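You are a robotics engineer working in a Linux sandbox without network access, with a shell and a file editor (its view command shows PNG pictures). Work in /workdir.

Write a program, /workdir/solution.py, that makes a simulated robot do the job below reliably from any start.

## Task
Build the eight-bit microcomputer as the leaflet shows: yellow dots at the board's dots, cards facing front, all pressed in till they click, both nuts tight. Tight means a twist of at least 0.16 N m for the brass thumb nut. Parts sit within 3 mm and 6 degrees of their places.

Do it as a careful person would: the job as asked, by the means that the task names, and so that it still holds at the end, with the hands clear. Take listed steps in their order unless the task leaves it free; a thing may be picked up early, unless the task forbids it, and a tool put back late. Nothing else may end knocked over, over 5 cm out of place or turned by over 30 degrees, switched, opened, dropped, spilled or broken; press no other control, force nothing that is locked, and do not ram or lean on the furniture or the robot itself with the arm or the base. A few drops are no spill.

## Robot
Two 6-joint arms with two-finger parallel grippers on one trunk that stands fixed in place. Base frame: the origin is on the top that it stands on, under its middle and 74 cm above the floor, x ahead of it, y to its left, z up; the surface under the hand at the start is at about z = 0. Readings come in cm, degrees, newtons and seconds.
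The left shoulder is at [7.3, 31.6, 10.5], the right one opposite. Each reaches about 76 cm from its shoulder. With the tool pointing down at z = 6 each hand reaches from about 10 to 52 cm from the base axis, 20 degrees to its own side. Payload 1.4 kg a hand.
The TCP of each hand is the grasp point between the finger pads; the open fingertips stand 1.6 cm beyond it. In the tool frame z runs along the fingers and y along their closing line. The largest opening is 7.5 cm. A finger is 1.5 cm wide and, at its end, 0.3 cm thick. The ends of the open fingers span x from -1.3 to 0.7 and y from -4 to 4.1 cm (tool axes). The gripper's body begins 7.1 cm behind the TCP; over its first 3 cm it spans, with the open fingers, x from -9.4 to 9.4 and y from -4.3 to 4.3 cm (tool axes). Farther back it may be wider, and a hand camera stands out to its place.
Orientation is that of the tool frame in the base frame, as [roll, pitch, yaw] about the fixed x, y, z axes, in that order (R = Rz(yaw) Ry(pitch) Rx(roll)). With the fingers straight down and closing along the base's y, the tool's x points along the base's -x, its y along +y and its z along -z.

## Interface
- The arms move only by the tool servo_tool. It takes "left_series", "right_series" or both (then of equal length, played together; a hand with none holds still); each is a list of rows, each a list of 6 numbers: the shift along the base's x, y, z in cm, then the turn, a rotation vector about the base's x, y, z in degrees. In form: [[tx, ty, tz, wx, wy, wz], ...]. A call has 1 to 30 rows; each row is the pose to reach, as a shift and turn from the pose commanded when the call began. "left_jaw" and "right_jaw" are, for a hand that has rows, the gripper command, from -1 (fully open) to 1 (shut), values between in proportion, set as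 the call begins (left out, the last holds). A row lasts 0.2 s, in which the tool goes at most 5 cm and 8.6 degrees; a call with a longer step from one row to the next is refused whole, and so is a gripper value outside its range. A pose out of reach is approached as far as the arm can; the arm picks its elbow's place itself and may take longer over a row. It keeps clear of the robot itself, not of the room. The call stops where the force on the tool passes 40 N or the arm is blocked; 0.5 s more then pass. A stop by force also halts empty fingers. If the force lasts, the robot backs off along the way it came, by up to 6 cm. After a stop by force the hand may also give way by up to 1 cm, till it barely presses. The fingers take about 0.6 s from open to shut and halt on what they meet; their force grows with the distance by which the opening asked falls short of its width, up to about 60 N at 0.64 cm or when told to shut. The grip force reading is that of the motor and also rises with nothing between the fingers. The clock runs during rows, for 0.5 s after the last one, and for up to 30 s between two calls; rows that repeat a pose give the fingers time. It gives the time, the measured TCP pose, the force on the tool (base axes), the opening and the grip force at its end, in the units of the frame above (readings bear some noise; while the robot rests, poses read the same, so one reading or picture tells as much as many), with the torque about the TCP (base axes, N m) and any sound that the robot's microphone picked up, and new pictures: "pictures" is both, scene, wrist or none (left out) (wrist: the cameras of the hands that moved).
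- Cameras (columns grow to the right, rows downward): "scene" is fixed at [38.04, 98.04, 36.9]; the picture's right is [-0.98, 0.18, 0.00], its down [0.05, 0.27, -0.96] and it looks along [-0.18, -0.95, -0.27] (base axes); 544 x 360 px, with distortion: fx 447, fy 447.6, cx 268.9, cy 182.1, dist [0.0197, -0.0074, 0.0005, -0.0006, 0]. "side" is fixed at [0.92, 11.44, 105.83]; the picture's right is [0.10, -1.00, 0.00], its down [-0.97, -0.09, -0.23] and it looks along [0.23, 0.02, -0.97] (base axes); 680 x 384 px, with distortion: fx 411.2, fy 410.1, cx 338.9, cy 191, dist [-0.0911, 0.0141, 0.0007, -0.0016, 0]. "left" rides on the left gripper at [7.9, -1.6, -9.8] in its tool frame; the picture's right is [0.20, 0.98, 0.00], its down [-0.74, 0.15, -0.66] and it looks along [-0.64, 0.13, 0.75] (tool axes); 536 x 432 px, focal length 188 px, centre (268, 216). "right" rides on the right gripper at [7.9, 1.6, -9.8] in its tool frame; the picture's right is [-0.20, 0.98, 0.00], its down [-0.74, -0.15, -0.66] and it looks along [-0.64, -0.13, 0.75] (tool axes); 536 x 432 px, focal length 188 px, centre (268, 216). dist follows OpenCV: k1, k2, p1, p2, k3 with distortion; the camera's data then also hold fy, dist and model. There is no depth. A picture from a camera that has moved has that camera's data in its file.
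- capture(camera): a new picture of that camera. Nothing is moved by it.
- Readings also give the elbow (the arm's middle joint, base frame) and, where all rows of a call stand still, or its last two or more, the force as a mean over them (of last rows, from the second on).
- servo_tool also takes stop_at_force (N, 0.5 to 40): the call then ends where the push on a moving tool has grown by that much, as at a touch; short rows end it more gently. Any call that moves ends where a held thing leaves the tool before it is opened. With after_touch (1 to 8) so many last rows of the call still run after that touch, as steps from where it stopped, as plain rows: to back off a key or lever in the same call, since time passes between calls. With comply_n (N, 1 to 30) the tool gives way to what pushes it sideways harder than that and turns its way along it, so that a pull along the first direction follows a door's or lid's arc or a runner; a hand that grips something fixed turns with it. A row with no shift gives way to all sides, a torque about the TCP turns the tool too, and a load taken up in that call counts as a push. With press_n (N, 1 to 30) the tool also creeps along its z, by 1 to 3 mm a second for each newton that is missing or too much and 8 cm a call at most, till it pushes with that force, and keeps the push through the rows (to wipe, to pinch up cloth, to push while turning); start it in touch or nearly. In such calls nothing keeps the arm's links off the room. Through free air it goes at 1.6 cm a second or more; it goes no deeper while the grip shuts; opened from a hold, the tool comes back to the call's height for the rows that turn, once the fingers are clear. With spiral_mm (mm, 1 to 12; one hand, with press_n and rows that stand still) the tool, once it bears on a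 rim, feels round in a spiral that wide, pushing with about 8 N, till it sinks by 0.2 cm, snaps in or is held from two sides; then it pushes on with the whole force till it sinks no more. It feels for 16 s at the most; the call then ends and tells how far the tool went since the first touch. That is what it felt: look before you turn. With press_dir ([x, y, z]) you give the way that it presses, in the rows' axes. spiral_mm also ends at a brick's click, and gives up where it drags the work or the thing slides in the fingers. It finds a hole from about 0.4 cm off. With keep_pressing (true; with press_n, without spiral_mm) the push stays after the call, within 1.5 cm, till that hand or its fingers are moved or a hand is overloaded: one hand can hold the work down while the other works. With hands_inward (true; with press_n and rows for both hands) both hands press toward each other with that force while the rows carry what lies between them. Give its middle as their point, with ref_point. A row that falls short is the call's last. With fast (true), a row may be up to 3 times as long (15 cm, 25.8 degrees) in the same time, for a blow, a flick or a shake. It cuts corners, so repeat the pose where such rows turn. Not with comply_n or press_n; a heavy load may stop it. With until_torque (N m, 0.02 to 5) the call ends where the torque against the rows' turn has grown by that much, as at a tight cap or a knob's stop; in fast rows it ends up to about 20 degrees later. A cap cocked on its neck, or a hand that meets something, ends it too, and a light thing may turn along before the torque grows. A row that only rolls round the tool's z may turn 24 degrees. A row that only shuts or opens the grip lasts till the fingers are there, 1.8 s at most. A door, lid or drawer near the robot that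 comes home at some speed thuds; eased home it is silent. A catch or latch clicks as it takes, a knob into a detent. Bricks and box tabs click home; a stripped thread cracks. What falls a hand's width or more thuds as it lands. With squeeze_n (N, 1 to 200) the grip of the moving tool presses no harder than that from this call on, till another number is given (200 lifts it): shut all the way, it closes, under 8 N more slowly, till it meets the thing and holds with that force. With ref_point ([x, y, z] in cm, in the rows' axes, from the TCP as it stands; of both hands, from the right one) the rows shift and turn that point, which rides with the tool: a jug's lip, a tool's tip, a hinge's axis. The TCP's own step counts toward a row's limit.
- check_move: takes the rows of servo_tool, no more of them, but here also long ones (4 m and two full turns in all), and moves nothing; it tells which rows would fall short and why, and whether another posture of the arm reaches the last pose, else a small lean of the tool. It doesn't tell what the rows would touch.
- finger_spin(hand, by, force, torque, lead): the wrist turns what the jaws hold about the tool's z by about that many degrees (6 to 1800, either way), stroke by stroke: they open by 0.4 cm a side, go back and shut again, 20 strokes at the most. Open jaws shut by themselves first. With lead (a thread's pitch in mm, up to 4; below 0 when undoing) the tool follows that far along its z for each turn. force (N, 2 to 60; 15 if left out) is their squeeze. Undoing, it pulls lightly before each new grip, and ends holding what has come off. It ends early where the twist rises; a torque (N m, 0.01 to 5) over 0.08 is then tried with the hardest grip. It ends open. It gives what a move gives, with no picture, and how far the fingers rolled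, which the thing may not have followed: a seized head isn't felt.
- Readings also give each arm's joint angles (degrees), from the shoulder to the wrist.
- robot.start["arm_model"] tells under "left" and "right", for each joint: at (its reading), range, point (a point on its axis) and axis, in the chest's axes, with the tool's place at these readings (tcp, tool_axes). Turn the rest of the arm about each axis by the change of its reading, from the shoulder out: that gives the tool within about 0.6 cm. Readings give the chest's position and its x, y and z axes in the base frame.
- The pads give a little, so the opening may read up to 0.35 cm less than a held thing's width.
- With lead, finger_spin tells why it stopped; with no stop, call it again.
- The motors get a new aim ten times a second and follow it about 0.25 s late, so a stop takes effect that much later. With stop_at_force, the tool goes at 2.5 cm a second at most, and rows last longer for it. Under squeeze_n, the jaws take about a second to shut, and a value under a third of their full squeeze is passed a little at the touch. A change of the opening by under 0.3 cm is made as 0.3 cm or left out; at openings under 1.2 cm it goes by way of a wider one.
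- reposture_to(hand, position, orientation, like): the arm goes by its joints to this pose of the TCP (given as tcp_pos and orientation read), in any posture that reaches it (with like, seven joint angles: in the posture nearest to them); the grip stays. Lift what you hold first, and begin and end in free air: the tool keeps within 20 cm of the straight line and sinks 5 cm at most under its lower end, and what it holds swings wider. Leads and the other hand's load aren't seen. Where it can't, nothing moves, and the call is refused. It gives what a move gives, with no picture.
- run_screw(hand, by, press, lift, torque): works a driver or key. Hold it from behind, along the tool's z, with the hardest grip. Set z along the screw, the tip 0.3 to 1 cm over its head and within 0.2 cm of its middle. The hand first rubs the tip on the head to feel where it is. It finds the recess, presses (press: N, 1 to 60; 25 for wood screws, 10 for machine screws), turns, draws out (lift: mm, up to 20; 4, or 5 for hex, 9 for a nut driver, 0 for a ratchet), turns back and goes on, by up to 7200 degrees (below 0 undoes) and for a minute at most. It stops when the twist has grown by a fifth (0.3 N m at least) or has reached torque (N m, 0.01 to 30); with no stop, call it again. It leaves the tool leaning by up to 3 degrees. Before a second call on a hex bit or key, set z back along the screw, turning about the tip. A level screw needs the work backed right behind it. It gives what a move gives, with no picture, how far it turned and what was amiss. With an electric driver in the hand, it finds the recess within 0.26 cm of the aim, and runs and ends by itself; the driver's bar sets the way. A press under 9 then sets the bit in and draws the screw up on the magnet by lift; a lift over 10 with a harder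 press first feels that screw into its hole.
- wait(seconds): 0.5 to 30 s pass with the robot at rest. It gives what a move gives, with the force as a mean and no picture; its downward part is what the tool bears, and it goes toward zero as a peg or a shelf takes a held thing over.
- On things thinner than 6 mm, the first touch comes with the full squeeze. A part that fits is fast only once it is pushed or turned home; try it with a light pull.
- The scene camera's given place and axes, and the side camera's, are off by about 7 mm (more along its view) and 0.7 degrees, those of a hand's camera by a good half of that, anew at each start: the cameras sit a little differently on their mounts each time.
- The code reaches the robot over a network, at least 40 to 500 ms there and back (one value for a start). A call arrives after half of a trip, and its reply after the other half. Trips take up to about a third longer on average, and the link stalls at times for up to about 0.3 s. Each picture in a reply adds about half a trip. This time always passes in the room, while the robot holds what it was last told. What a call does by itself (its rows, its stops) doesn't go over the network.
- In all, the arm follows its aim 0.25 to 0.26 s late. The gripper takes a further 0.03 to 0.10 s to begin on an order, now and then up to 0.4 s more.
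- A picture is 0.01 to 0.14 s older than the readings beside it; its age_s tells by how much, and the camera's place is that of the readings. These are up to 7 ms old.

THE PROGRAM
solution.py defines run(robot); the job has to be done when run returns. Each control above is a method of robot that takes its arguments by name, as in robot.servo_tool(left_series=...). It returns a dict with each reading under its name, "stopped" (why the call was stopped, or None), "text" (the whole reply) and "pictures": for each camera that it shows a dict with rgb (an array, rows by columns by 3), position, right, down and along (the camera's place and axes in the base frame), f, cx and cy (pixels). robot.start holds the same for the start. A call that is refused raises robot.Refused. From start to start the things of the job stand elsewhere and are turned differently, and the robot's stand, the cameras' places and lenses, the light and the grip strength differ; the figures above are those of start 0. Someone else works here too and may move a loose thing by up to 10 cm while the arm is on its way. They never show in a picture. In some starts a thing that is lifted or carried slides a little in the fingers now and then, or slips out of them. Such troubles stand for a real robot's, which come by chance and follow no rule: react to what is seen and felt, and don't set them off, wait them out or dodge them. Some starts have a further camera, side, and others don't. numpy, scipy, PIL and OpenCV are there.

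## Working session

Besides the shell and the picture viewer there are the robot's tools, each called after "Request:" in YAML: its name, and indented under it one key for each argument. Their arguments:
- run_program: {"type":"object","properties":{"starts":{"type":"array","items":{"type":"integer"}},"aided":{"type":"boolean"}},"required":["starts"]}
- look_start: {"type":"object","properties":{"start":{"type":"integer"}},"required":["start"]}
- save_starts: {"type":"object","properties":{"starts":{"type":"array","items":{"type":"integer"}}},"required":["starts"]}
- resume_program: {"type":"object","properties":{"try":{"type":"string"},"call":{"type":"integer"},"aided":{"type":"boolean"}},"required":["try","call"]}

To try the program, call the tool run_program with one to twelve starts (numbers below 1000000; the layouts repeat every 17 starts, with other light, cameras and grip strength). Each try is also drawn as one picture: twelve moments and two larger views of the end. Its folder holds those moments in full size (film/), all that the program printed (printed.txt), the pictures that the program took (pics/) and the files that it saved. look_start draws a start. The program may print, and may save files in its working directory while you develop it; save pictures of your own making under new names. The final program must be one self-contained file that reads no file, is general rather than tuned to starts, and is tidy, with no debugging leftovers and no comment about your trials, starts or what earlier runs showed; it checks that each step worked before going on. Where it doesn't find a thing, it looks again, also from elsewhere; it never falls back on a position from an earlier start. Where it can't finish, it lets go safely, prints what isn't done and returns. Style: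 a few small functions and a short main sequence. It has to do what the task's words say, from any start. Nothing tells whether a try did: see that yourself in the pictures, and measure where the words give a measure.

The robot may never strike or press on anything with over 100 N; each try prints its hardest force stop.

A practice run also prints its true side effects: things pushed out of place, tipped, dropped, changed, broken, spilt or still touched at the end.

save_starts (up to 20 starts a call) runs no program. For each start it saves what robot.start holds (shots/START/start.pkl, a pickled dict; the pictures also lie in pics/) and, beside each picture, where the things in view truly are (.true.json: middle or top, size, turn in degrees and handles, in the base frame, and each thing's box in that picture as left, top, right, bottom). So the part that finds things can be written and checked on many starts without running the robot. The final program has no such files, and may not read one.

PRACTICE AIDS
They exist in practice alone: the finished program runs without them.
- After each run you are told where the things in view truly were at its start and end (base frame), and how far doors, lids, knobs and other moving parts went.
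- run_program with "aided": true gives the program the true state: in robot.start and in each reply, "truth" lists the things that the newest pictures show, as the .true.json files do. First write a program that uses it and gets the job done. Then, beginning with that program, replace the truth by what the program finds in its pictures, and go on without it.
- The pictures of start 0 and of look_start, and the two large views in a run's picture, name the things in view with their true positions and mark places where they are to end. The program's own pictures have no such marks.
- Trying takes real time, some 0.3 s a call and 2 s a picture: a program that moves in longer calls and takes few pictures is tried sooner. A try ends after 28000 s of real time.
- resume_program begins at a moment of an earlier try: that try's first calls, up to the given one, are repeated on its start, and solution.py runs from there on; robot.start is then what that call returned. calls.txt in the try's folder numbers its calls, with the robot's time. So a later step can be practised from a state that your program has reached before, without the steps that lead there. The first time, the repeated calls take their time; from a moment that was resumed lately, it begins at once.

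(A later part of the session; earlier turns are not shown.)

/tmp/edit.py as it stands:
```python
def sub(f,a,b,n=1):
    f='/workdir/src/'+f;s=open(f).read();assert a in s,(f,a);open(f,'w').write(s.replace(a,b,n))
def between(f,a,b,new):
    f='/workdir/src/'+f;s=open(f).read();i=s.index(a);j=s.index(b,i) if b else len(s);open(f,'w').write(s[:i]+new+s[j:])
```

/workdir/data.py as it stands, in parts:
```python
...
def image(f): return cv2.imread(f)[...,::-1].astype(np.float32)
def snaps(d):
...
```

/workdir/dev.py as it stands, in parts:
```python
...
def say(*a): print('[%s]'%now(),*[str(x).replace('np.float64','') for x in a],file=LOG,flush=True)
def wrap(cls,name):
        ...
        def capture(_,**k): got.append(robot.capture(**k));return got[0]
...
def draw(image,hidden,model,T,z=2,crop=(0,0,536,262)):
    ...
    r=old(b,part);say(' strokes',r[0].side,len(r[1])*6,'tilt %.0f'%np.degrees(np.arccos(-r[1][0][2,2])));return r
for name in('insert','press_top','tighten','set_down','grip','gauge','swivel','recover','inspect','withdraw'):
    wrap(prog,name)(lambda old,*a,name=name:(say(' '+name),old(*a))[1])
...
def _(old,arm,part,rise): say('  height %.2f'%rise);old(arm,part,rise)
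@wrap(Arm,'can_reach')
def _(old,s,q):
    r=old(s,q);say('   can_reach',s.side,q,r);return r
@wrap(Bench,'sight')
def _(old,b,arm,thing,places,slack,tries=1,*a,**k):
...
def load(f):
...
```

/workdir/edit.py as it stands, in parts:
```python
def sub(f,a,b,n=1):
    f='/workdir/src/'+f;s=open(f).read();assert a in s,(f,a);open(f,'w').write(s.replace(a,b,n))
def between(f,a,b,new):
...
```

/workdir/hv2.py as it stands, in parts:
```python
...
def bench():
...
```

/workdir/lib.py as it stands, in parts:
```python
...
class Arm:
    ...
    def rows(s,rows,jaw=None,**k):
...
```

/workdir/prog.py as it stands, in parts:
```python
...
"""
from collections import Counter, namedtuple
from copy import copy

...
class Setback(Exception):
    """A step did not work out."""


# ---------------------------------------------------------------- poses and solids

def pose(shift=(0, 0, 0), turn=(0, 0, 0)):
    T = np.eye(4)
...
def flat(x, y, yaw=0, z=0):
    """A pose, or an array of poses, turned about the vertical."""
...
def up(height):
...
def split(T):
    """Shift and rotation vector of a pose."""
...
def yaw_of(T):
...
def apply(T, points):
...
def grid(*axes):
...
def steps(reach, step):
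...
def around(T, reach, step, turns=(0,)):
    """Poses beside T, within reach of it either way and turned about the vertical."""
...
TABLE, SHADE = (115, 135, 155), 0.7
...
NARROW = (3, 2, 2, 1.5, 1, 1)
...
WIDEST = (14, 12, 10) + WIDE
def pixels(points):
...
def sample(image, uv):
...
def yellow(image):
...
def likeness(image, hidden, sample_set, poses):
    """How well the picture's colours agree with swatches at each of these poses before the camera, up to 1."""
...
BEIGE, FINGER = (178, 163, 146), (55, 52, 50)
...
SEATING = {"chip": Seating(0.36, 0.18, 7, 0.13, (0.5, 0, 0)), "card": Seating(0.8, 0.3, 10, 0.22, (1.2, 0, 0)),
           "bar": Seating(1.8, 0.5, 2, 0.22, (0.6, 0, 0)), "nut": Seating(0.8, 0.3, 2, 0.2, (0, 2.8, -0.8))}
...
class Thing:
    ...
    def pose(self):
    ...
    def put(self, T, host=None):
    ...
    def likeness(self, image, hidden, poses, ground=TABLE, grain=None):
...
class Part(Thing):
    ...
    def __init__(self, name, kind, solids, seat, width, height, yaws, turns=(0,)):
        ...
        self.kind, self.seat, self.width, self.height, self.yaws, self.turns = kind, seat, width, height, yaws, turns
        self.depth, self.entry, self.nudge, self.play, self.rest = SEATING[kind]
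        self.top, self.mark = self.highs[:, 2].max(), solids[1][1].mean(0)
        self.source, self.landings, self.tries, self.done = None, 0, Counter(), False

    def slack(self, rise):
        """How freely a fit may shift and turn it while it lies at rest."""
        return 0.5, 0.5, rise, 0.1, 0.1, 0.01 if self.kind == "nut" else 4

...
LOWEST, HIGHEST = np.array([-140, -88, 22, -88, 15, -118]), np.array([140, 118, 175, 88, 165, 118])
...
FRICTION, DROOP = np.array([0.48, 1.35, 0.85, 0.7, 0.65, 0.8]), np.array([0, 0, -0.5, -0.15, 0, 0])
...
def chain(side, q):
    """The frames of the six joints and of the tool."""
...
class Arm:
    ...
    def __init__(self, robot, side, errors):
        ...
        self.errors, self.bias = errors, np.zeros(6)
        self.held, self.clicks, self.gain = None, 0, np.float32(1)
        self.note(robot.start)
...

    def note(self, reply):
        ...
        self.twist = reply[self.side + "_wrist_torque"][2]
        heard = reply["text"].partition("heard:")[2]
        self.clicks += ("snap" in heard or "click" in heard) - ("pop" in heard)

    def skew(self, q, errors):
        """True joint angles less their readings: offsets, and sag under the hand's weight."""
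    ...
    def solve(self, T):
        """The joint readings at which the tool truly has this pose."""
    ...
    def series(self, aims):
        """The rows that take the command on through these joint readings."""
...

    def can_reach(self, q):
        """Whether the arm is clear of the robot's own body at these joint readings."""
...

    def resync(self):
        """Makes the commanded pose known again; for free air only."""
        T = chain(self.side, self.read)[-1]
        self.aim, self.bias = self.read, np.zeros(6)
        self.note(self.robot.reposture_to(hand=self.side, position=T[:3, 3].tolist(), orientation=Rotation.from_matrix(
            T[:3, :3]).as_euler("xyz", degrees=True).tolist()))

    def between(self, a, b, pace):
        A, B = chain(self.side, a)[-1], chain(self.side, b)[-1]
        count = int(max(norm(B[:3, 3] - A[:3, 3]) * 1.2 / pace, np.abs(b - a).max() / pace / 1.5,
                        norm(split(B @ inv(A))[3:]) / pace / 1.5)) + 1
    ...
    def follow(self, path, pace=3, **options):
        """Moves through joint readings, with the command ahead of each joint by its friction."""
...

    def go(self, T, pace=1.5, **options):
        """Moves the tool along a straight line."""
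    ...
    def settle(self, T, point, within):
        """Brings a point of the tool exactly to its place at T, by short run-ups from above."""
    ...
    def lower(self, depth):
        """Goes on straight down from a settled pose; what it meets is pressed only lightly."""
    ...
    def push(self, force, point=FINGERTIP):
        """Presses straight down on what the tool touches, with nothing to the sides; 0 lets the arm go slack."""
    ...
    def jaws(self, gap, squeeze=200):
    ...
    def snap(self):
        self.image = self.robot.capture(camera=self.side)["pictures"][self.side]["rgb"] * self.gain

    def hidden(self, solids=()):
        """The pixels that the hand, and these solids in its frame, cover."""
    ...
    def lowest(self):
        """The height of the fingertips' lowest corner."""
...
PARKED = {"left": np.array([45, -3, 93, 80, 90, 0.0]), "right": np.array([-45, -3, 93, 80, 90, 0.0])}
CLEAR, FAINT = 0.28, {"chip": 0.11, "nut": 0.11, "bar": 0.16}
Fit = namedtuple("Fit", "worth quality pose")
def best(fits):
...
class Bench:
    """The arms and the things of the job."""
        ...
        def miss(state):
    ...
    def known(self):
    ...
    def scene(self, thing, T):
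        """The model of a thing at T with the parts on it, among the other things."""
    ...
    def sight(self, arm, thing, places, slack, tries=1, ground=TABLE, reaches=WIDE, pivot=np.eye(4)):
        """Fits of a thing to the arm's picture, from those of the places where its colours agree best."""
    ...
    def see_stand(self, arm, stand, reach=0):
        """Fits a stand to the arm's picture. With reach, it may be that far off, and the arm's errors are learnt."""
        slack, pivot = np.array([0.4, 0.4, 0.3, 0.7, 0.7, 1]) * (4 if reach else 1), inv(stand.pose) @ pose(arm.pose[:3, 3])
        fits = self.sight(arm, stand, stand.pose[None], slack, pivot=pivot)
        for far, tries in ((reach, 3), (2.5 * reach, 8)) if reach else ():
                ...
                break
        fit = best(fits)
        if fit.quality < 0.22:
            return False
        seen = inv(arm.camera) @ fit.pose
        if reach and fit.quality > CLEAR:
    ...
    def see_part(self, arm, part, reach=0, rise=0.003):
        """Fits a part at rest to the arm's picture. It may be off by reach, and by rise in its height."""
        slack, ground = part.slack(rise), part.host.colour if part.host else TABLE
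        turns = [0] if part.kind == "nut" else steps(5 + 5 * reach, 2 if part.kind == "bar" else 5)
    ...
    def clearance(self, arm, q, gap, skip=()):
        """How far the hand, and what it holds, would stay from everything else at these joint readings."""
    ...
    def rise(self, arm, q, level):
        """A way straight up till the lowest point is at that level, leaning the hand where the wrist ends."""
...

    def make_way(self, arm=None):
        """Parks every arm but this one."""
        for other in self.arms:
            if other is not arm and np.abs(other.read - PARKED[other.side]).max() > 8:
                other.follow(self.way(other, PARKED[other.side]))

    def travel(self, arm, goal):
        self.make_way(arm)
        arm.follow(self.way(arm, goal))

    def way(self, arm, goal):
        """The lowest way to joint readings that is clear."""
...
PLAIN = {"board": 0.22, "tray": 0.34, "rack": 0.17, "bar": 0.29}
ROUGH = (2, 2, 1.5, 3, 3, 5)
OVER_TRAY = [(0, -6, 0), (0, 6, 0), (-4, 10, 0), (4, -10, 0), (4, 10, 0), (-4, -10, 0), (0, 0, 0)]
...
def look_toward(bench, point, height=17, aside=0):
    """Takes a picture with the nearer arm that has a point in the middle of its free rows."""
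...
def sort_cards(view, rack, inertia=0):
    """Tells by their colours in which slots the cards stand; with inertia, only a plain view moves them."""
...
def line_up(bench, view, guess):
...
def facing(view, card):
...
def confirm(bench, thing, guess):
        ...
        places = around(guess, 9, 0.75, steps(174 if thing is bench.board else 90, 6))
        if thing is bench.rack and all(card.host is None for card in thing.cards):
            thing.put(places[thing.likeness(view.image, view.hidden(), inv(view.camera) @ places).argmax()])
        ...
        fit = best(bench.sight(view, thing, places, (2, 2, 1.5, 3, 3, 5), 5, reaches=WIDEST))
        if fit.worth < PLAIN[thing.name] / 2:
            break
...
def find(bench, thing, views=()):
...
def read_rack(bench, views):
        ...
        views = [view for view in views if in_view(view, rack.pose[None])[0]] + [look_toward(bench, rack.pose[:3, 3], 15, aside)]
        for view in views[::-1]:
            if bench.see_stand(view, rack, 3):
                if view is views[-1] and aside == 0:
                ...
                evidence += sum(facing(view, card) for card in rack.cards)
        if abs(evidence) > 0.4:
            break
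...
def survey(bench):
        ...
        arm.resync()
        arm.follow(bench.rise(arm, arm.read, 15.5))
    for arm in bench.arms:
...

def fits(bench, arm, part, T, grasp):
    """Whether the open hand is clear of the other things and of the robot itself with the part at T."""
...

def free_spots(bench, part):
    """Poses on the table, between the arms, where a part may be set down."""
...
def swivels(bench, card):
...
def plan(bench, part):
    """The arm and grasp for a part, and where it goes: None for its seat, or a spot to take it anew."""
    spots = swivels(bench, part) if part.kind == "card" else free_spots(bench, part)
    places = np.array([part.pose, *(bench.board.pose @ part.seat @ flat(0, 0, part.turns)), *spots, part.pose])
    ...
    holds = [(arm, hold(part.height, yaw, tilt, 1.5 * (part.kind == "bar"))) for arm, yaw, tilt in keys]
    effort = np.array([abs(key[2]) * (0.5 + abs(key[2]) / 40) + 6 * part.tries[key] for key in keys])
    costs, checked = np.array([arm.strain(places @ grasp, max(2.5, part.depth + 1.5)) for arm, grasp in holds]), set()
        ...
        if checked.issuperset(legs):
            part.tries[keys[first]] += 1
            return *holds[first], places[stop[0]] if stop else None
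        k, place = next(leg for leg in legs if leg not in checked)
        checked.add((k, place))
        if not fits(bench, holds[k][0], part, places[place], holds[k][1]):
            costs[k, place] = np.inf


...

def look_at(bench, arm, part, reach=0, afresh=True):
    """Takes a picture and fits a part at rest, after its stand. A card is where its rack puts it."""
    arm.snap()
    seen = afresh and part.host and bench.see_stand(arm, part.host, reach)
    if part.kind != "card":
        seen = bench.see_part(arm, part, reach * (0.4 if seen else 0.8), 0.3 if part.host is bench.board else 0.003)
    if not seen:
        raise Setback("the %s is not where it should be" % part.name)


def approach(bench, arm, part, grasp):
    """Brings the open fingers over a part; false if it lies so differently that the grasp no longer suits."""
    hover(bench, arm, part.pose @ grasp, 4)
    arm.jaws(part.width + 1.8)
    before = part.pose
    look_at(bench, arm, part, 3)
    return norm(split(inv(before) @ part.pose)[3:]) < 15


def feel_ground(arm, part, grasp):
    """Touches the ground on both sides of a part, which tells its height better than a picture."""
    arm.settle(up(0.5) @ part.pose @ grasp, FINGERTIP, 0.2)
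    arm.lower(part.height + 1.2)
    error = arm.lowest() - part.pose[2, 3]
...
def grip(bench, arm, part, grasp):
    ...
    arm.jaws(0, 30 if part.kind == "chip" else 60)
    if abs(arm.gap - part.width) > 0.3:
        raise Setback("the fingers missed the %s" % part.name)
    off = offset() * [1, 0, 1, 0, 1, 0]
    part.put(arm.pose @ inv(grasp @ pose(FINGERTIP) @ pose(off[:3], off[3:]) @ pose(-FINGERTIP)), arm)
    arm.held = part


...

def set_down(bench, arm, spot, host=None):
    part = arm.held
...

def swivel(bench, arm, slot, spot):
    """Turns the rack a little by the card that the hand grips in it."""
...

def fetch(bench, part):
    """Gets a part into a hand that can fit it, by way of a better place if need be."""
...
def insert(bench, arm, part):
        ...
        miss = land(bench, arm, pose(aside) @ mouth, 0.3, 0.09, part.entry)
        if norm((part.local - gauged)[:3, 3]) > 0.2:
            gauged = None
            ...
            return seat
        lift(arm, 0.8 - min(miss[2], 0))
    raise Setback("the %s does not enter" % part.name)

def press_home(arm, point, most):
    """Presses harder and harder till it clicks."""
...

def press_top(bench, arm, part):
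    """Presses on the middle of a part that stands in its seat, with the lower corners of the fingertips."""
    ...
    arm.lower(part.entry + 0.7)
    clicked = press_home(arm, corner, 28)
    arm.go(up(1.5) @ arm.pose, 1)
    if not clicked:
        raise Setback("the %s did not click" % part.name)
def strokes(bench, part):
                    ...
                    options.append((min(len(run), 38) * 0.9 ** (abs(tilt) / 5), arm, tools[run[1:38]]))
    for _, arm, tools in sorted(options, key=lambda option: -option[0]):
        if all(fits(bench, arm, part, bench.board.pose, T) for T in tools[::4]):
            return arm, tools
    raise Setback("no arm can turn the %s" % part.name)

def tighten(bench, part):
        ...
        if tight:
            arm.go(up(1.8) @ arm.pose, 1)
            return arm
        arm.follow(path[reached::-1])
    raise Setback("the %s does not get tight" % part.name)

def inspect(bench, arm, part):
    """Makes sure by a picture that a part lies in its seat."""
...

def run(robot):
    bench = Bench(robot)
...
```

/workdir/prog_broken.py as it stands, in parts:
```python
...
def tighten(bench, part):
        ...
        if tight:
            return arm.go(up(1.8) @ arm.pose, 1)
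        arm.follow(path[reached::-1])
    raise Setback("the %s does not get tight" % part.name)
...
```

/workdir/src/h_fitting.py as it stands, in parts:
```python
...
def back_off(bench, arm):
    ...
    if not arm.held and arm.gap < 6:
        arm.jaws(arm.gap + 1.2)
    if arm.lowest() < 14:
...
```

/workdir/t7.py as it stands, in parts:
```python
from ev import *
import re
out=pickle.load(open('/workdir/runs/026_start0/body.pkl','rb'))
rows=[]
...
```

View /tmp/m1.png

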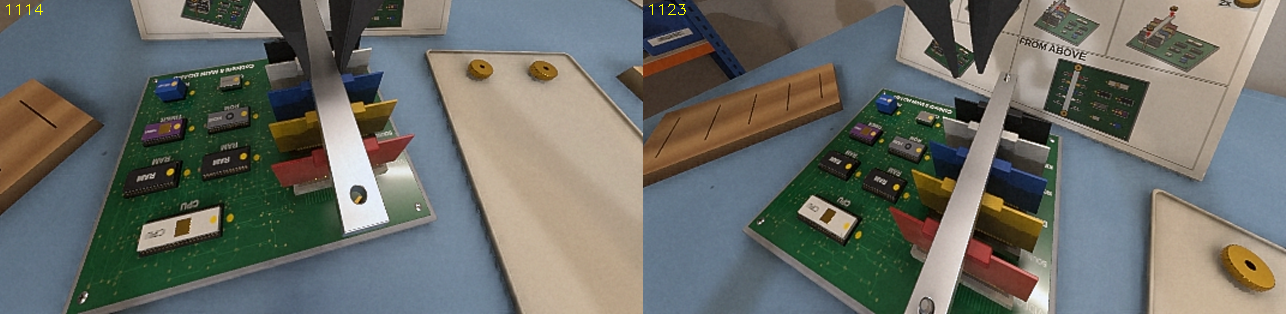

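```bash
cd /workdir && cp prog.py prog_ctx7.py && cat > /tmp/e1.py <<'EOF'
import sys; sys.path.insert(0,'/workdir')
from edit import *
sub('a_geo.py','from collections import','import re\nfrom collections import')
sub('a_geo.py','''    """A step did not work out."""
''','''    """A step did not work out."""


class OutOfReach(Setback):
    """An arm fell short of its rows, so its commanded pose is no longer known."""
''')
sub('c_kit.py','self.source, self.landings, self.tries, self.done = None, 0, Counter(), False','self.source, self.landings, self.tries, self.fast, self.done = None, 0, Counter(), False, False')
sub('c_kit.py','''        return 0.5, 0.5, rise, 0.1, 0.1, 0.01 if self.kind == "nut" else 4''','''        return 0.5, 0.5, rise, 3 if self.kind == "card" else 0.1, 0.1, 0.01 if self.kind == "nut" else 4''')
# arm
sub('d_arm.py','self.held, self.clicks, self.gain = None, 0, np.float32(1)','self.held, self.work, self.gain = None, None, np.float32(1)')
between('d_arm.py','''        heard = reply["text"].partition''','''    def skew(''','''        self.listen(reply)

    def listen(self, reply):
        """A click tells that the part at work has gone home, a pop that it has come out again."""
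        heard = reply["text"].partition("heard:")[2]
        if self.work and self.work.clicks and re.search("snap|click|pop", heard):
            self.work.fast = "pop" not in heard

''')
between('d_arm.py','''    def can_reach(''','''    def resync(''','''    def hindrance(self, T):
        """What it costs that the robot's own body is near the arm at a tool pose; endless where it is in the way."""
        shifts = [(0, 0, -0.6), (1, 0, -1.3), (0, 1, -1.3), (-1, 0, -1.3), (0, -1, -1.3)]
        aims = [*np.linspace(self.aim, self.solve(up(4) @ T), 7)[1:], *(self.solve(pose(shift) @ T) + DROOP for shift in shifts)]
        text = self.robot.check_move(**self.series(np.clip(aims, LOWEST + 1, HIGHEST - 1)))["text"]
        short = [int(row) for rows in re.findall(r"short: row ([\\d, ]+)", text) for row in rows.split(",")]
        return np.inf if 7 in short else 12 * sum(row > 7 for row in short)

    def play(self, aims, **options):
        """Commands these joint readings, one to a row."""
        aims, text = np.clip(aims, LOWEST + 0.3, HIGHEST - 0.3), ""
        for batch in np.split(aims, range(24, len(aims), 24)):
            reply = self.robot.servo_tool(**self.series(batch), **options)
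            self.aim, text = batch[-1], text + reply["text"]
            self.note(reply)
            if reply["stopped"]:
                self.aim = self.read
                if "until_torque" in options and "torque" in reply["stopped"]:
                    return
                raise Setback("the %s arm was %s" % (self.side, reply["stopped"]))
            if self.held and self.gap < self.held.width - 0.4:
                raise Setback("the %s slipped out" % self.held.name)
        if "out of reach" in text:
            raise OutOfReach("the %s arm fell short" % self.side)

''')
between('d_arm.py','''    def resync(''','''    def between(''','''    def resync(self):
        """Makes the commanded pose known again; for free air only."""
        T = chain(self.side, self.read)[-1]
        angles = Rotation.from_matrix(T[:3, :3]).as_euler("xyz", degrees=True)
        with suppress(self.robot.Refused):
            reply = self.robot.reposture_to(hand=self.side, position=T[:3, 3].tolist(), orientation=angles.tolist())
            self.aim, self.bias = self.read, np.zeros(6)
            self.note(reply)

''')
sub('a_geo.py','from copy import copy','from contextlib import suppress\nfrom copy import copy')
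sub('d_arm.py','''        self.image = self.robot.capture(camera=self.side)["pictures"][self.side]["rgb"] * self.gain
''','''        reply = self.robot.capture(camera=self.side)
        self.image = reply["pictures"][self.side]["rgb"] * self.gain
        self.listen(reply)
''')
sub('c_kit.py','''        self.depth, self.entry, self.nudge, self.play, self.rest = SEATING[kind]
''','''        self.depth, self.entry, self.nudge, self.play, self.rest, self.clicks = *SEATING[kind], kind in ("chip", "card")
''')
# bench
sub('e_bench.py','''CLEAR, FAINT = 0.28, {"chip": 0.11, "nut": 0.11, "bar": 0.16}''','''# The least quality of a stand's fit, the least worth of a part's, and the quality that is good enough to learn from.
SEEN, FAINT, CLEAR = {"board": 0.22, "tray": 0.2, "rack": 0.15}, {"chip": 0.11, "card": 0.13, "nut": 0.11, "bar": 0.14}, 0.28''')
between('e_bench.py','''        fits = self.sight(arm, stand, stand.pose[None], slack, pivot=pivot)''','''        seen = inv(arm.camera) @ fit.pose''','''        fits = [fit._replace(worth=1.15 * fit.worth) for fit in self.sight(arm, stand, stand.pose[None], slack, pivot=pivot)]
        for far, tries in ((reach, 3), (2.5 * reach, 8)) if reach else ():
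            places = around(stand.pose, far, 0.6, steps(1.5 * far, 4))
            fits += self.sight(arm, stand, places, slack, tries, reaches=WIDEST, pivot=pivot)
            fits = [fit for fit in fits if fit.quality > SEEN[stand.name] + 0.07 * (norm((fit.pose - stand.pose)[:3, 3]) > 2)]
            if best(fits).quality > CLEAR:
                break
        fit = best(fits)
        if fit.quality < SEEN[stand.name]:
            return False
''')
between('e_bench.py','''        slack, ground = part.slack(rise), part.host''','''        fit = best(fits)
        if fit.worth > FAINT''','''        slack, ground = part.slack(rise), {None: TABLE, self.tray: BEIGE}.get(part.host)
        turns = [0] if part.kind == "nut" else steps(5 + 5 * reach, 2 if part.kind == "bar" else 5)
        if reach and part.kind == "chip":
            turns = np.r_[turns, turns + 180]
        fits = self.sight(arm, part, part.pose[None], slack, 1, ground, NARROW)
        fits += self.sight(arm, part, around(part.pose, reach or 0.45, 0.15, turns), slack, 3, ground, NARROW)
        if part.kind in ("chip", "nut"):
            marked = cv2.dilate(yellow(arm.image), np.ones((9, 9), np.uint8))
            fits = [fit for fit in fits if norm(split(inv(part.pose) @ fit.pose) / [1, 1, 1, 9, 9, 9]) < 1.2
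                    or sample(marked, pixels(apply(inv(arm.camera) @ fit.pose, [[part.mark]])))]
''')
between('e_bench.py','''    def make_way(''','''    def way(''','''    def make_way(self, arm=None):
        """Parks every arm but this one."""
        for other in self.arms:
            if other is not arm and np.abs(other.read - PARKED[other.side]).max() > 8:
                other.travel(self.way(other, PARKED[other.side]))

    def travel(self, arm, goal):
        self.make_way(arm)
        arm.travel(self.way(arm, goal))

''')
sub('d_arm.py','''    def go(self, T, pace=1.5''','''    def travel(self, path):
        """Follows a path through free air, where falling a little short does no harm."""
        try:
            self.follow(path)
        except OutOfReach:
            self.resync()

    def go(self, T, pace=1.5''')
# survey
between('f_survey.py','''        if thing is bench.rack and all(card.host is None''','''        if fit.worth < PLAIN''','''        unread = thing is bench.rack and thing.home is None
        if unread:
            thing.put(places[thing.likeness(view.image, view.hidden(), inv(view.camera) @ places).argmax()])
            sort_cards(view, thing)
        fit = best(bench.sight(view, thing, places, ROUGH, 5, reaches=WIDEST))
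        if unread:
            fit = line_up(bench, view, flat(*fit.pose[:2, 3], yaw_of(fit.pose)))
''')
between('f_survey.py','''        for view in views[::-1]:
            if bench.see_stand(view, rack, 3):''','''        if abs(evidence) > 0.4''','''        if not aside:
            line_up(bench, views[-1], rack.pose)
        for view in views:
            if bench.see_stand(view, rack, 3):
                evidence += sum(facing(view, card) for card in rack.cards)
''')
sub('f_survey.py','arm.follow(bench.rise(arm, arm.read, 15.5))','arm.travel(bench.rise(arm, arm.read, 15.5))')
# skills
between('g_skills.py','def fits(','def free_spots(','''def hindrance(bench, arm, part, T):
    """What it costs to have the open hand round a part at the tool pose T; endless if something is in its way."""
    mates = [card for card in bench.rack.cards if card.host is part.host is bench.rack]
    if bench.clearance(arm, arm.solve(up(0.3) @ T), part.width + 1.2, [part, *mates]) < 0.1:
        return np.inf
    bench.make_way(arm)
    return arm.hindrance(T)


''')
sub('g_skills.py','''    spots = swivels(bench, part) if part.kind == "card" else free_spots(bench, part)''','''    spots = swivels(bench, part) if part.host is bench.rack else [] if part.kind == "card" else free_spots(bench, part)''')
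sub('g_skills.py','''    effort = np.array([abs(key[2]) * (0.5 + abs(key[2]) / 40) + 6 * part.tries[key] for key in keys])''','''    effort = np.array([abs(tilt) * (0.5 + abs(tilt) / 40) + 6 * part.tries[arm, yaw, tilt] for arm, yaw, tilt in keys])''')
sub('g_skills.py','''            part.tries[keys[first]] += 1
''','''            part.tries.update(keys[max(first - 1, 0):first + 2])
''')
sub('g_skills.py','''        if not fits(bench, holds[k][0], part, places[place], holds[k][1]):
            costs[k, place] = np.inf
''','''        costs[k, place] += hindrance(bench, holds[k][0], part, places[place] @ holds[k][1])
''')
between('g_skills.py','def look_at(','def feel_ground(','''def look_at(bench, arm, part, reach=0, afresh=True):
    """Takes a picture and fits a part at rest, after its stand. A card is where its stand puts it."""
    arm.snap()
    seen = afresh and part.host and bench.see_stand(arm, part.host, reach)
    if part.kind != "card":
        seen = bench.see_part(arm, part, reach * (0.4 if seen else 0.8), 0.3 if part.host is bench.board else 0.003)
    elif seen and reach and part.host is bench.rack:
        sort_cards(arm, bench.rack, 0.3)
    if not seen:
        raise Setback("the %s is not where it should be" % part.name)


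def approach(bench, arm, part, grasp):
    """Brings the open fingers over a part; false if it lies so differently that the grasp may no longer suit."""
    hover(bench, arm, part.pose @ grasp, 4)
    arm.jaws(part.width + 1.8)
    before = part.pose
    look_at(bench, arm, part, 3)
    change = split(inv(before) @ part.pose)
    return norm(change[:3]) < 2.5 and norm(change[3:]) < 15


''')
sub('g_skills.py','''    arm.held = part
''','''    arm.held = arm.work = part
''')
between('g_skills.py','def set_down(','def swivel(','''def set_down(bench, arm, host, spot):
    """Sets the held part down at a pose on a stand, or on the table."""
    part, height = arm.held, max(0.6, arm.held.depth + 0.3)
    spot = spot @ easiest(bench, arm, part, host.pose @ spot if host else spot, 2.5)

    def tool():
        return (host.pose @ spot if host else spot) @ inv(part.local)

    hover(bench, arm, tool(), 2.5)
    if host:
        arm.snap()
        bench.see_stand(arm, host, 3)
    arm.settle(up(height) @ tool(), part.local[:3, 3], 0.15)
    arm.lower(height + 0.8)
    let_go(arm, host)
    part.local = flat(*part.local[:2, 3], yaw_of(part.local), spot[2, 3])


''')
between('g_skills.py','def fetch(','','''def pick_up(bench, arm, part):
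    """Lifts a gripped part; one that can't be drawn from its seat is fast."""
    host, place = part.source
    try:
        arm.go(up(1.5) @ arm.pose, 1)
    except Setback as setback:
        part.fast |= "left the tool" in str(setback) and host is bench.board and norm((place - part.seat)[:2, 3]) < 0.4
        raise


def fetch(bench, part):
    """Gets a part into a hand that can fit it, by way of a better place if need be."""
    for _ in range(5):
        arm, grasp, spot = plan(bench, part)
        if not approach(bench, arm, part, grasp):
            continue
        part.source = part.host, part.local
        grip(bench, arm, part, grasp)
        if spot is not None and part.kind == "card":
            swivel(bench, arm, part.source[1], pose(part.pose[:3, 3] - spot[:3, 3]) @ spot)
            continue
        pick_up(bench, arm, part)
        if spot is None:
            return
        set_down(bench, arm, None, spot)
    raise Setback("the %s can't be handed over" % part.name)


''')
# fitting
between('h_fitting.py','''        if norm((part.local - gauged)[:3, 3]) > 0.2:''','''        lift(arm, 0.8 - min''','''        slid = max(norm((part.local - gauged)[:3, 3]) - 0.1, 0)
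        if part.fast or (miss[2] < -0.5 * part.entry - slid * (slid > 0.1) and norm(miss[:2]) < 0.45):
            return seat
        gauged = None if slid > 0.1 else gauged
''')
between('h_fitting.py','def press_home(','def press_top(','''def press_home(arm, part, point, most):
    """Presses harder and harder till it clicks."""
    for force in range(10, most + 1, 3):
        if not part.fast:
            arm.push(force, point)
    arm.push(0)


''')
sub('h_fitting.py','''    clicked = press_home(arm, corner, 28)
    arm.go(up(1.5) @ arm.pose, 1)
    if not clicked:''','''    press_home(arm, part, corner, 28)
    arm.go(up(1.5) @ arm.pose, 1)
    if not part.fast:''')
sub('h_fitting.py','''    for _, arm, tools in sorted(options, key=lambda option: -option[0]):
        if all(fits(bench, arm, part, bench.board.pose, T) for T in tools[::4]):
            return arm, tools
''','''    for limit in (1, np.inf):
        for _, arm, tools in sorted(options, key=lambda option: -option[0]):
            if all(hindrance(bench, arm, part, bench.board.pose @ T) < limit for T in [*tools[::6], tools[-1]]):
                return arm, tools
''')
sub('h_fitting.py','''        if abs(arm.gap - part.width) > 0.3:
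            raise Setback("the %s is not on its stud" % part.name)''','''        part.fast = abs(arm.gap - part.width) < 0.3
        if not part.fast:
            raise Setback("the %s is not on its stud" % part.name)''')
sub('h_fitting.py','''            arm.go(up(1.8) @ arm.pose, 1)
            return arm
''','''            return arm.go(up(1.8) @ arm.pose, 1)
''')
between('h_fitting.py','def inspect(','def run(','''def place(bench, arm, part):
    """Puts the held part into its seat and presses it home: through the grip, then from above."""
    seat = insert(bench, arm, part)
    if part.kind == "bar":
        arm.lower(offset_from(bench, part, seat)[2] + 0.4)
        arm.push(part.nudge, part.local[:3, 3])
        if offset_from(bench, part, seat)[2] > 0.35:
            raise Setback("the bar does not go down")
    if part.clicks:
        press_home(arm, part, part.local[:3, 3], 13 if part.kind == "chip" else 22)
    let_go(arm, bench.board)
    part.local = seat
    if part.clicks and not part.fast:
        press_top(bench, arm, part)


def fit(bench, part):
    if not part.fast:
        if part.host not in bench.arms:
            fetch(bench, part)
        place(bench, part.host, part)
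    if part.kind == "nut":
        tighten(bench, part)
    part.done = True


# ---------------------------------------------------------------- the job

def back_off(bench, arm):
    """Frees a hand and lifts it; a part that has slipped from its fingers lies somewhere below."""
    if arm.held and (arm.held.fast or arm.gap < arm.held.width - 0.4):
        arm.held.put(arm.held.pose)
        arm.held = None
    with suppress(OutOfReach):
        if not arm.held and arm.gap < 6:
            arm.jaws(max(arm.gap, arm.work.width if arm.work else 0) + 1.2)
        if arm.lowest() < 14:
            arm.follow(bench.rise(arm, arm.read, arm.lowest() + 3.5), 1)
    arm.resync()


def by_seat(bench, part):
    """Looks whether a part that was last known near its seat lies in it or close by."""
    last = part.host, part.local
    if norm((part.pose - bench.board.pose @ part.seat)[:2, 3]) < 5:
        view = look_toward(bench, (bench.board.pose @ part.seat)[:3, 3], 17)
        bench.see_stand(view, bench.board, 3)
        part.host, part.local = bench.board, up(0.5 * part.depth) @ part.seat
        if bench.see_part(view, part, 1.5, 0.5 * part.depth):
            return True
    part.host, part.local = last
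    return False


def locate(bench, part):
    """Finds a part again that is not where it was thought to be."""
    if part.host is not bench.rack and by_seat(bench, part):
        return
    if part.kind == "bar":
        part.put(flat(*part.pose[:2, 3], yaw_of(part.pose)))
        find(bench, part)
    elif part.kind == "card":
        part.host, part.local = part.source if part.host is not bench.rack else (part.host, part.local)
        find(bench, part.host)
    else:
        nearby = part.pose[:3, 3] * [1, 1, 0] + [[0, 0, 0], *grid([-6, 6], [-6, 6], [0])]
        find_loose(bench, [part], [*nearby, *apply(bench.tray.pose, OVER_TRAY[:2])])


def recover(bench, part):
    """After a setback, finds out again where things are, and has the part ready for a new try."""
    for arm in bench.arms:
        back_off(bench, arm)
    if part.fast:
        part.host, part.local = bench.board, part.seat
        find(bench, bench.board)
    elif part.host in bench.arms:
        find(bench, bench.board)
        if part.kind != "card" and part.source[0] is not bench.board:
            set_down(bench, part.host, *part.source)
    else:
        locate(bench, part)


def persist(bench, part):
    """Fits a part, with a few new tries where something goes wrong."""
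    for attempt in range(7):
        try:
            if attempt:
                recover(bench, part)
            return fit(bench, part)
        except Setback as setback:
            last = setback
    raise last


def withdraw(bench):
    """Puts back what is still held and takes both hands clear."""
    for arm in bench.arms:
        back_off(bench, arm)
        if arm.held:
            set_down(bench, arm, *arm.held.source)
    bench.make_way()


''')
EOF
python /tmp/e1.py && ./build.sh && python -c "import prog" && python -m pyflakes prog.py 2>/dev/null | head
```

```text
(no output)
```

```bash
cd /workdir && cat > /tmp/e2.py <<'EOF'
import sys; sys.path.insert(0,'/workdir')
from edit import *
sub('h_fitting.py','arm.jaws(max(arm.gap, arm.work.width if arm.work else 0) + 1.2)','arm.jaws(arm.gap + 1.2)')
between('h_fitting.py','def locate(','def recover(','''def locate(bench, part):
    """Finds a part again that is not where it was thought to be."""
    if part.kind != "chip" and part.host is not bench.rack and by_seat(bench, part):
        return
    if part.kind == "bar":
        part.put(flat(*part.pose[:2, 3], yaw_of(part.pose)))
        find(bench, part)
    elif part.kind == "card":
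        if part.host is None:
            part.host, part.local = part.source
        find(bench, part.host)
    else:
        nearby = part.pose[:3, 3] * [1, 1, 0] + [[0, 0, 0], *grid([-6, 6], [-6, 6], [0])]
        find_loose(bench, [part], [*nearby, *apply(bench.tray.pose, OVER_TRAY[:2])])


''')
sub('h_fitting.py','''        back_off(bench, arm)
    if part.fast:''','''        back_off(bench, arm)
    part.failed.update(part.chosen)
    if part.fast:''')
sub('g_skills.py','part.tries.update(keys[max(first - 1, 0):first + 2])','part.chosen = keys[max(first - 1, 0):first + 2]')
sub('g_skills.py','6 * part.tries[arm','6 * part.failed[arm')
sub('g_skills.py','if spot is not None and part.kind == "card":','if spot is not None and part.source[0] is bench.rack:')
sub('c_kit.py','self.source, self.landings, self.tries, self.fast, self.done = None, 0, Counter(), False, False','self.source, self.chosen, self.failed, self.landings = None, [], Counter(), 0\n        self.fast = self.done = False')
s=open('/workdir/dev.py').read()
s=s.replace("'swivel','recover','inspect','withdraw')","'swivel','recover','locate','withdraw')")
a=s.index("@wrap(Arm,'can_reach')");b=s.index("@wrap(Bench,'sight')")
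s=s[:a]+'''@wrap(Arm,'hindrance')
def _(old,s,T):
    robot=s.robot;got=[]
    class Spy:
        def check_move(_,**k): got.append(robot.check_move(**k));return got[0]
    s.robot=Spy();r=old(s,T);s.robot=robot
    if r or 'short' in got[0]['text']: say('   hindrance',s.side,s.solve(T),r,got[0]['text'][:200])
    return r
@wrap(prog,'by_seat')
def _(old,b,part):
    r=old(b,part);say('  by_seat',r,split(inv(b.board.pose@part.seat)@part.pose));return r
@wrap(prog,'line_up')
def _(old,b,view,guess):
    r=old(b,view,guess);say('  line_up %.2f/%.2f'%r[:2],split(inv(guess)@r.pose),[round(c.local[1,3]/4.2) for c in b.rack.cards]);return r
@wrap(Arm,'listen')
def _(old,s,o):
    old(s,o)
    if 'heard' in o['text'] and s.side+'_tcp_pos' not in o: say('  !! heard in capture',o['text'][-60:])
'''+s[b:]
open('/workdir/dev.py','w').write(s)
EOF
python /tmp/e2.py && ./build.sh && python -c "import dev"; (OMP_NUM_THREADS=1 timeout 500 python sv.py '028_start71' tray 3 2 > /tmp/a.txt 2>&1 &  OMP_NUM_THREADS=1 timeout 500 python sv.py '028_start84' rack 3 2 > /tmp/b.txt 2>&1; wait); cat /tmp/a.txt /tmp/b.txt | cut -c1-200
```

```text
71 57 NOT  w 0.00 q 0.00 [0. 0. 0. 0. 0. 0.] was q 0.18
71 97 NOT  w 0.00 q 0.00 [0. 0. 0. 0. 0. 0.] was q 0.23
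71 104 ok BAD w 0.23 q 0.28 [-0.18  1.72  0.32  2.43  1.21 -0.98] was q 0.22
71 108 NOT  w 0.00 q 0.00 [0. 0. 0. 0. 0. 0.] was q 0.20
71 112 ok BAD w 0.21 q 0.21 [ 0.29  1.6   0.47  4.1   2.43 -2.15] was q 0.23
tray 16 good q pct [0.   0.   0.   0.32 0.44] bad q [0.21 0.28]
rack 11 good q pct [0.22 0.23 0.23 0.27 0.35] bad q []
```

```bash
cd /workdir && python show.py '028_start71' z=1.2 raw 55 57 104 108 && cp /tmp/m.png /tmp/m1.png; sed -n '/SURVEYED/,/\[64\]/p' runs/028_start71/log.txt | cut -c1-200; cat hv2.py | head -20
```

```text
[52] SURVEYED [array([ 34.96,   3.17, -11.21]), array([ 34.61, -20.36,  85.13]), array([ 24.12,  36.18, -85.17]), array([28.51, 25.11, 82.58])] [(4.2), (-4.2), (-8.4), (8.4), (0.0)]
[52] FIT processor real 284 cpu 64
[52]  plan processor right tilt 20 [ 20.93  14.04 111.55  33.49  97.4   24.02] None 1.2s
[55]     see tray  w 0.26 q 0.24 3 [ 0.28 -5.32 -0.45 -0.41  6.95 -0.56]
[55]     see processor  w 0.14 q 0.09 [  0.92  -0.16  -0.09 -10.07]
[55]  grip
[57]     see tray NOT w 0.19 q 0.18  [ 0.  0.  0. -0. -0.  0.]
[57]     see processor NOT w 0.10 q 0.07 [-0.  0.  0.  0.]
[57] SETBACK the processor is not where it should be
[57]  recover
[62]     see tray  w 0.24 q 0.23 3 [-0.56  1.86  0.57  0.36 -6.77  0.12]
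[64]     see tray  w 0.31 q 0.37 3 [-0.04  3.58 -0.26  0.25 -0.03  0.54]
# replays see_held over the logged holding episodes; arg: slide put in at the 3rd picture
import sys
from data import *
import prog
from dev import true_rel
for k in('see_held','sight','see_stand','see_part'): pass
import importlib;importlib.reload(prog)
from prog import *
def bench():
    b=Bench.__new__(Bench);b.board,b.tray,b.parts=make_board(),make_tray(),make_parts();b.rack=Rack([p for p in b.parts if p.kind=='card']);b.stands=[b.board,b.tray,b.rack];return b
def arm(s,last):
    a=Arm.__new__(Arm);a.side,a.read,a.gap,a.mount,a.errors,a.held=s['side'],s['read'],s['gap'],last[s['side']]['mount'],s['errors'].copy(),None
    a.image=image(s['file'])*last[s['side']]['gain'];return a
def episodes(pat):
    for d in sorted(glob.glob('/workdir/runs/'+pat)):
        D,S=snaps(d);last={s['side']:s for s in S};F={}
        for f in D['fits']: F.setdefault(f['n'],{})[f['kind']]=f
        ep=[]
        for s in S+[dict(held=None)]:
            if s['held'] and 'held' in F.get(s['n'],{}): ep.append((s,F[s['n']]))
```

View /tmp/m1.png

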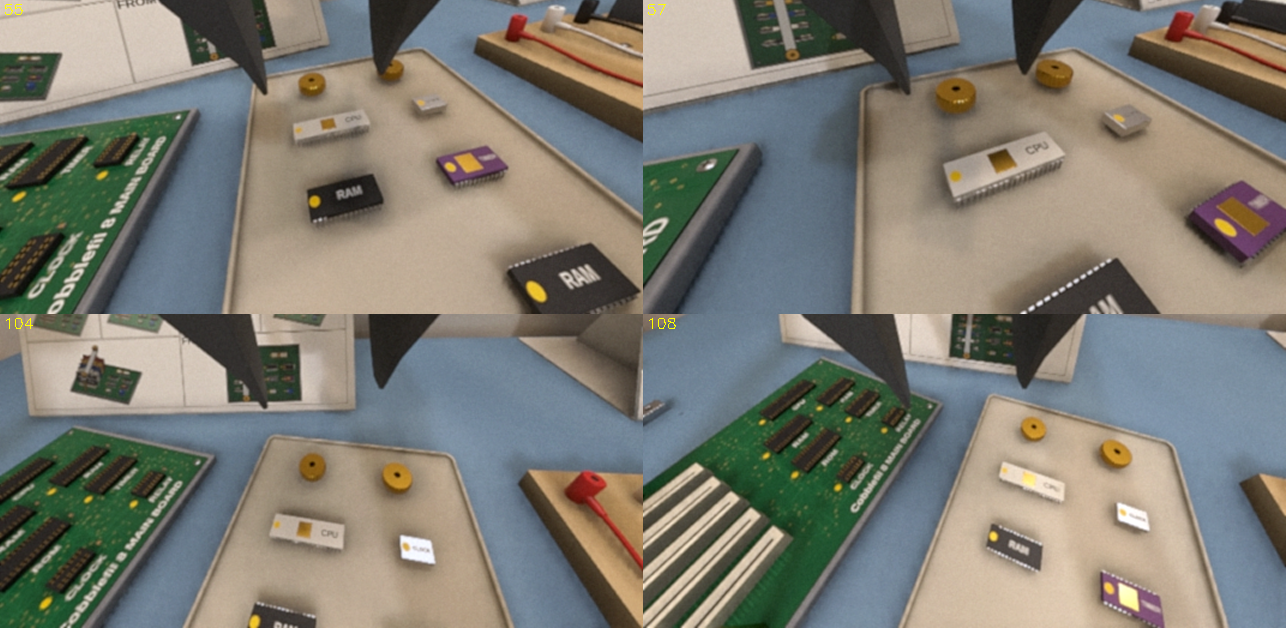

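```bash
cd /workdir && sed -n '/\[4[5-9]\]/,/SURVEYED/p' runs/028_start71/log.txt | grep -v facing | cut -c1-130 | tail -16; python - <<'EOF'
from hv2 import *
D,S=snaps('runs/028_start71');print([(f['n'],f['name'],round(f['q'],2)) for f in D['fits'] if 44<f['n']<70])
EOF
```

```text
[46]     see tray  w 0.43 q 0.45 3 [-0.06 -0.38 -0.19  0.17 -0.74 -0.29]
[48]     see tray  w 0.36 q 0.37 3 [-0.19 -0.06 -0.01  0.05  0.03 -0.2 ]
[50]     see tray  w 0.34 q 0.61 3 [ 0.01  0.2   0.2  -0.2   1.01 -0.42]
[52]     see tray  w 0.47 q 0.47 3 [ 0.07 -0.31 -0.04  0.08 -1.03  0.32]
[52]   found processor tray [   2.97   -4.79    0.37 -179.54]
[52]   found first memory chip tray [  3.45   0.44   0.43 179.27]
[52]   found second memory chip tray [ -3.74   5.18   0.43 178.9 ]
[52]   found window chip tray [   3.35    9.95    0.43 -179.58]
[52]   found timer tray [  -3.79    0.24    0.42 -179.35]
[52]   found clock tray [  -4.35   -4.78    0.39 -178.62]
[52]   found relay tray [ -3.52  10.47   0.41 127.  ]
[52]   found back nut tray [ 3.56 -9.56  0.4   0.  ]
[52]   found front nut tray [-3.59 -9.56  0.4   0.  ]
[52] SURVEYED [array([ 34.96,   3.17, -11.21]), array([ 34.61, -20.36,  85.13]), array([ 24.12,  36.18, -85.17]), array([28.51, 25
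[(46, 'tray', np.float64(0.45)), (48, 'tray', np.float64(0.37)), (50, 'tray', np.float64(0.61)), (52, 'tray', np.float64(0.47)), (55, 'tray', np.float64(0.24)), (55, 'processor', np.float64(0.09)), (57, 'tray', np.float64(0.18)), (57, 'processor', np.float64(0.07)), (62, 'tray', np.float64(0.23)), (64, 'tray', np.float64(0.37)), (66, 'board', np.float64(0.48)), (66, 'tray', np.float64(0.32)), (68, 'tray', np.float64(0.42))]
```

```bash
cd /workdir && cat > t15.py <<'EOF'
# replay see_stand at call n from the bench state file; prints all fits
import sys
from hv2 import *
import dev,prog
run,state,n,name=sys.argv[1],sys.argv[2],int(sys.argv[3]),sys.argv[4]
b0=dev.load(run+'/'+state);b=bench();b.learn=lambda *a:None
new={t.name:t for t in b.stands+b.parts}
for t in b0.stands+b0.parts: new[t.name].local=t.local;new[t.name].host=new.get(getattr(t.host,'name',None))
D,S=snaps('runs/'+run);last={s['side']:s for s in S};S={s['n']:s for s in S};a=arm(S[n],last);st=getattr(b,name)
P=st.pose;old=Bench.sight
def spy(*x,**k):
    r=old(*x,**k)
    for f in r: print('w %.2f q %.2f'%f[:2],split(inv(P)@f.pose))
    print();return r
Bench.sight=spy
ims=[dev.draw(a.image,a.hidden(),b.scene(st,st.pose),inv(a.camera)@st.pose,2)]
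print(b.see_stand(a,st,3))
ims.append(dev.draw(a.image,a.hidden(),b.scene(st,st.pose),inv(a.camera)@st.pose,2))
cv2.imwrite('/tmp/m.png',np.vstack(ims))
EOF
python t15.py 028_start71 state_52.pkl 55 tray
```

```text
w 0.23 q 0.24 [-0.1  -0.05 -0.05  0.49  0.7  -0.55]

w 0.19 q 0.15 [ 0.24 -1.09 -0.43 -0.39  5.91 -0.56]
w 0.20 q 0.15 [ 0.23 -1.09 -0.41 -0.39  5.67 -0.59]
w 0.23 q 0.24 [-0.1  -0.05 -0.05  0.49  0.69 -0.55]

w 0.18 q 0.12 [-0.08 -5.9  -0.12 -0.51  1.82 -0.72]
w 0.16 q 0.10 [-0.35 -5.55  0.15  4.16 -2.9   0.53]
w 0.15 q 0.08 [-0.13 -6.46 -0.2   3.7   0.09  0.67]
w 0.19 q 0.15 [ 0.24 -1.09 -0.43 -0.39  5.91 -0.56]
w 0.17 q 0.10 [ 0.05 -6.78 -0.26 -0.4   3.86 -0.61]
w 0.20 q 0.15 [ 0.24 -5.22 -0.42 -0.4   6.36 -0.56]
w 0.20 q 0.16 [-0.35 -4.84  0.2  -0.56 -2.34 -0.67]
w 0.18 q 0.13 [-0.55 -4.44  0.61  3.23 -4.81  0.2 ]

True
```

View /tmp/m.png

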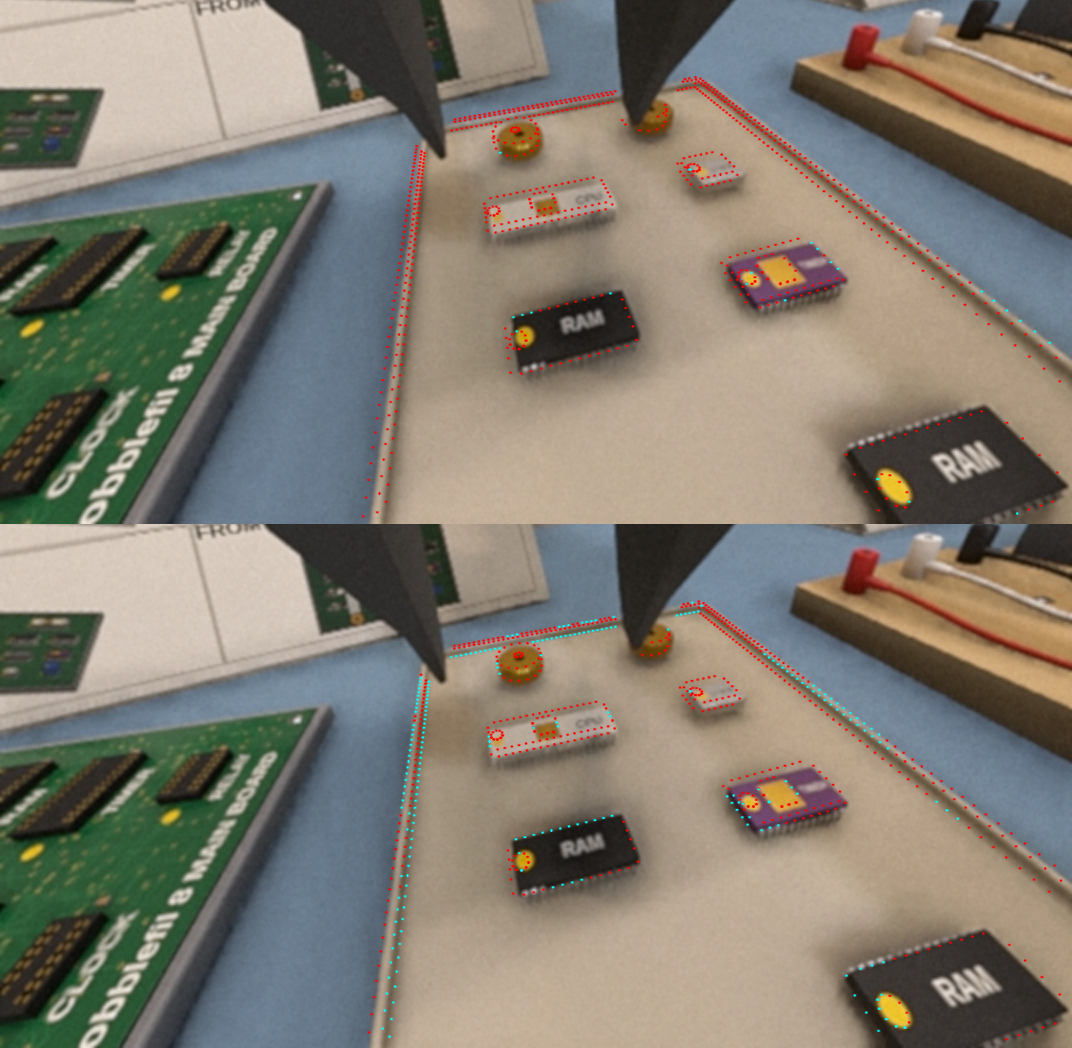

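```bash
cd /workdir && cat > t16.py <<'EOF'
from hv2 import *
def sharp(ims):
    r=[]
    for im in ims:
        g=im.mean(2).astype(np.float32)
        fine,coarse=(np.hypot(*np.gradient(cv2.GaussianBlur(g,(0,0),s))) for s in(0.3,2))
        k=(coarse>6)&(coarse>=cv2.dilate(coarse,np.ones((3,3)))*.97)
        r.append((cv2.dilate(fine,np.ones((2,2)))/coarse)[k])
    return np.median(np.concatenate(r))
def noise(ims): return np.median([np.median(np.abs(im.mean(2)-cv2.GaussianBlur(im.mean(2),(0,0),1.5))) for im in ims])
if __name__=='__main__':
  for d in sorted(glob.glob('runs/028_*')+glob.glob('runs/027_*')+glob.glob('runs/024_*')):
    try: D,S=snaps(d)
    except Exception: continue
    last={s['side']:s for s in S};by={s['n']:s for s in S}
    for side in last:
        ims=[image(s['file'])*last[side]['gain'] for s in S if s['side']==side][:4]
        q={n:[f['q'] for f in D['fits'] if f['name']==n and f['side']==side and f['n']>52] for n in('board','tray','rack')}
        print(d[5:],side[0],'sharp %.2f noise %.1f gain %.2f'%(sharp(ims),noise(ims),last[side]['gain'].mean()),' '.join('%s %.2f'%(n[0],np.median(v)) for n,v in q.items() if len(v)>2))
EOF
python t16.py 2>&1 | sort -k4 -n
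```

```text
                          ~~~~~~~~~~^^^^^^^^
    ims=[image(s['file'])*last[side]['gain'] for s in S if s['side']==side][:4]
KeyError: 'gain'
Traceback (most recent call last):
  File "/workdir/t16.py", line 17, in <module>
```

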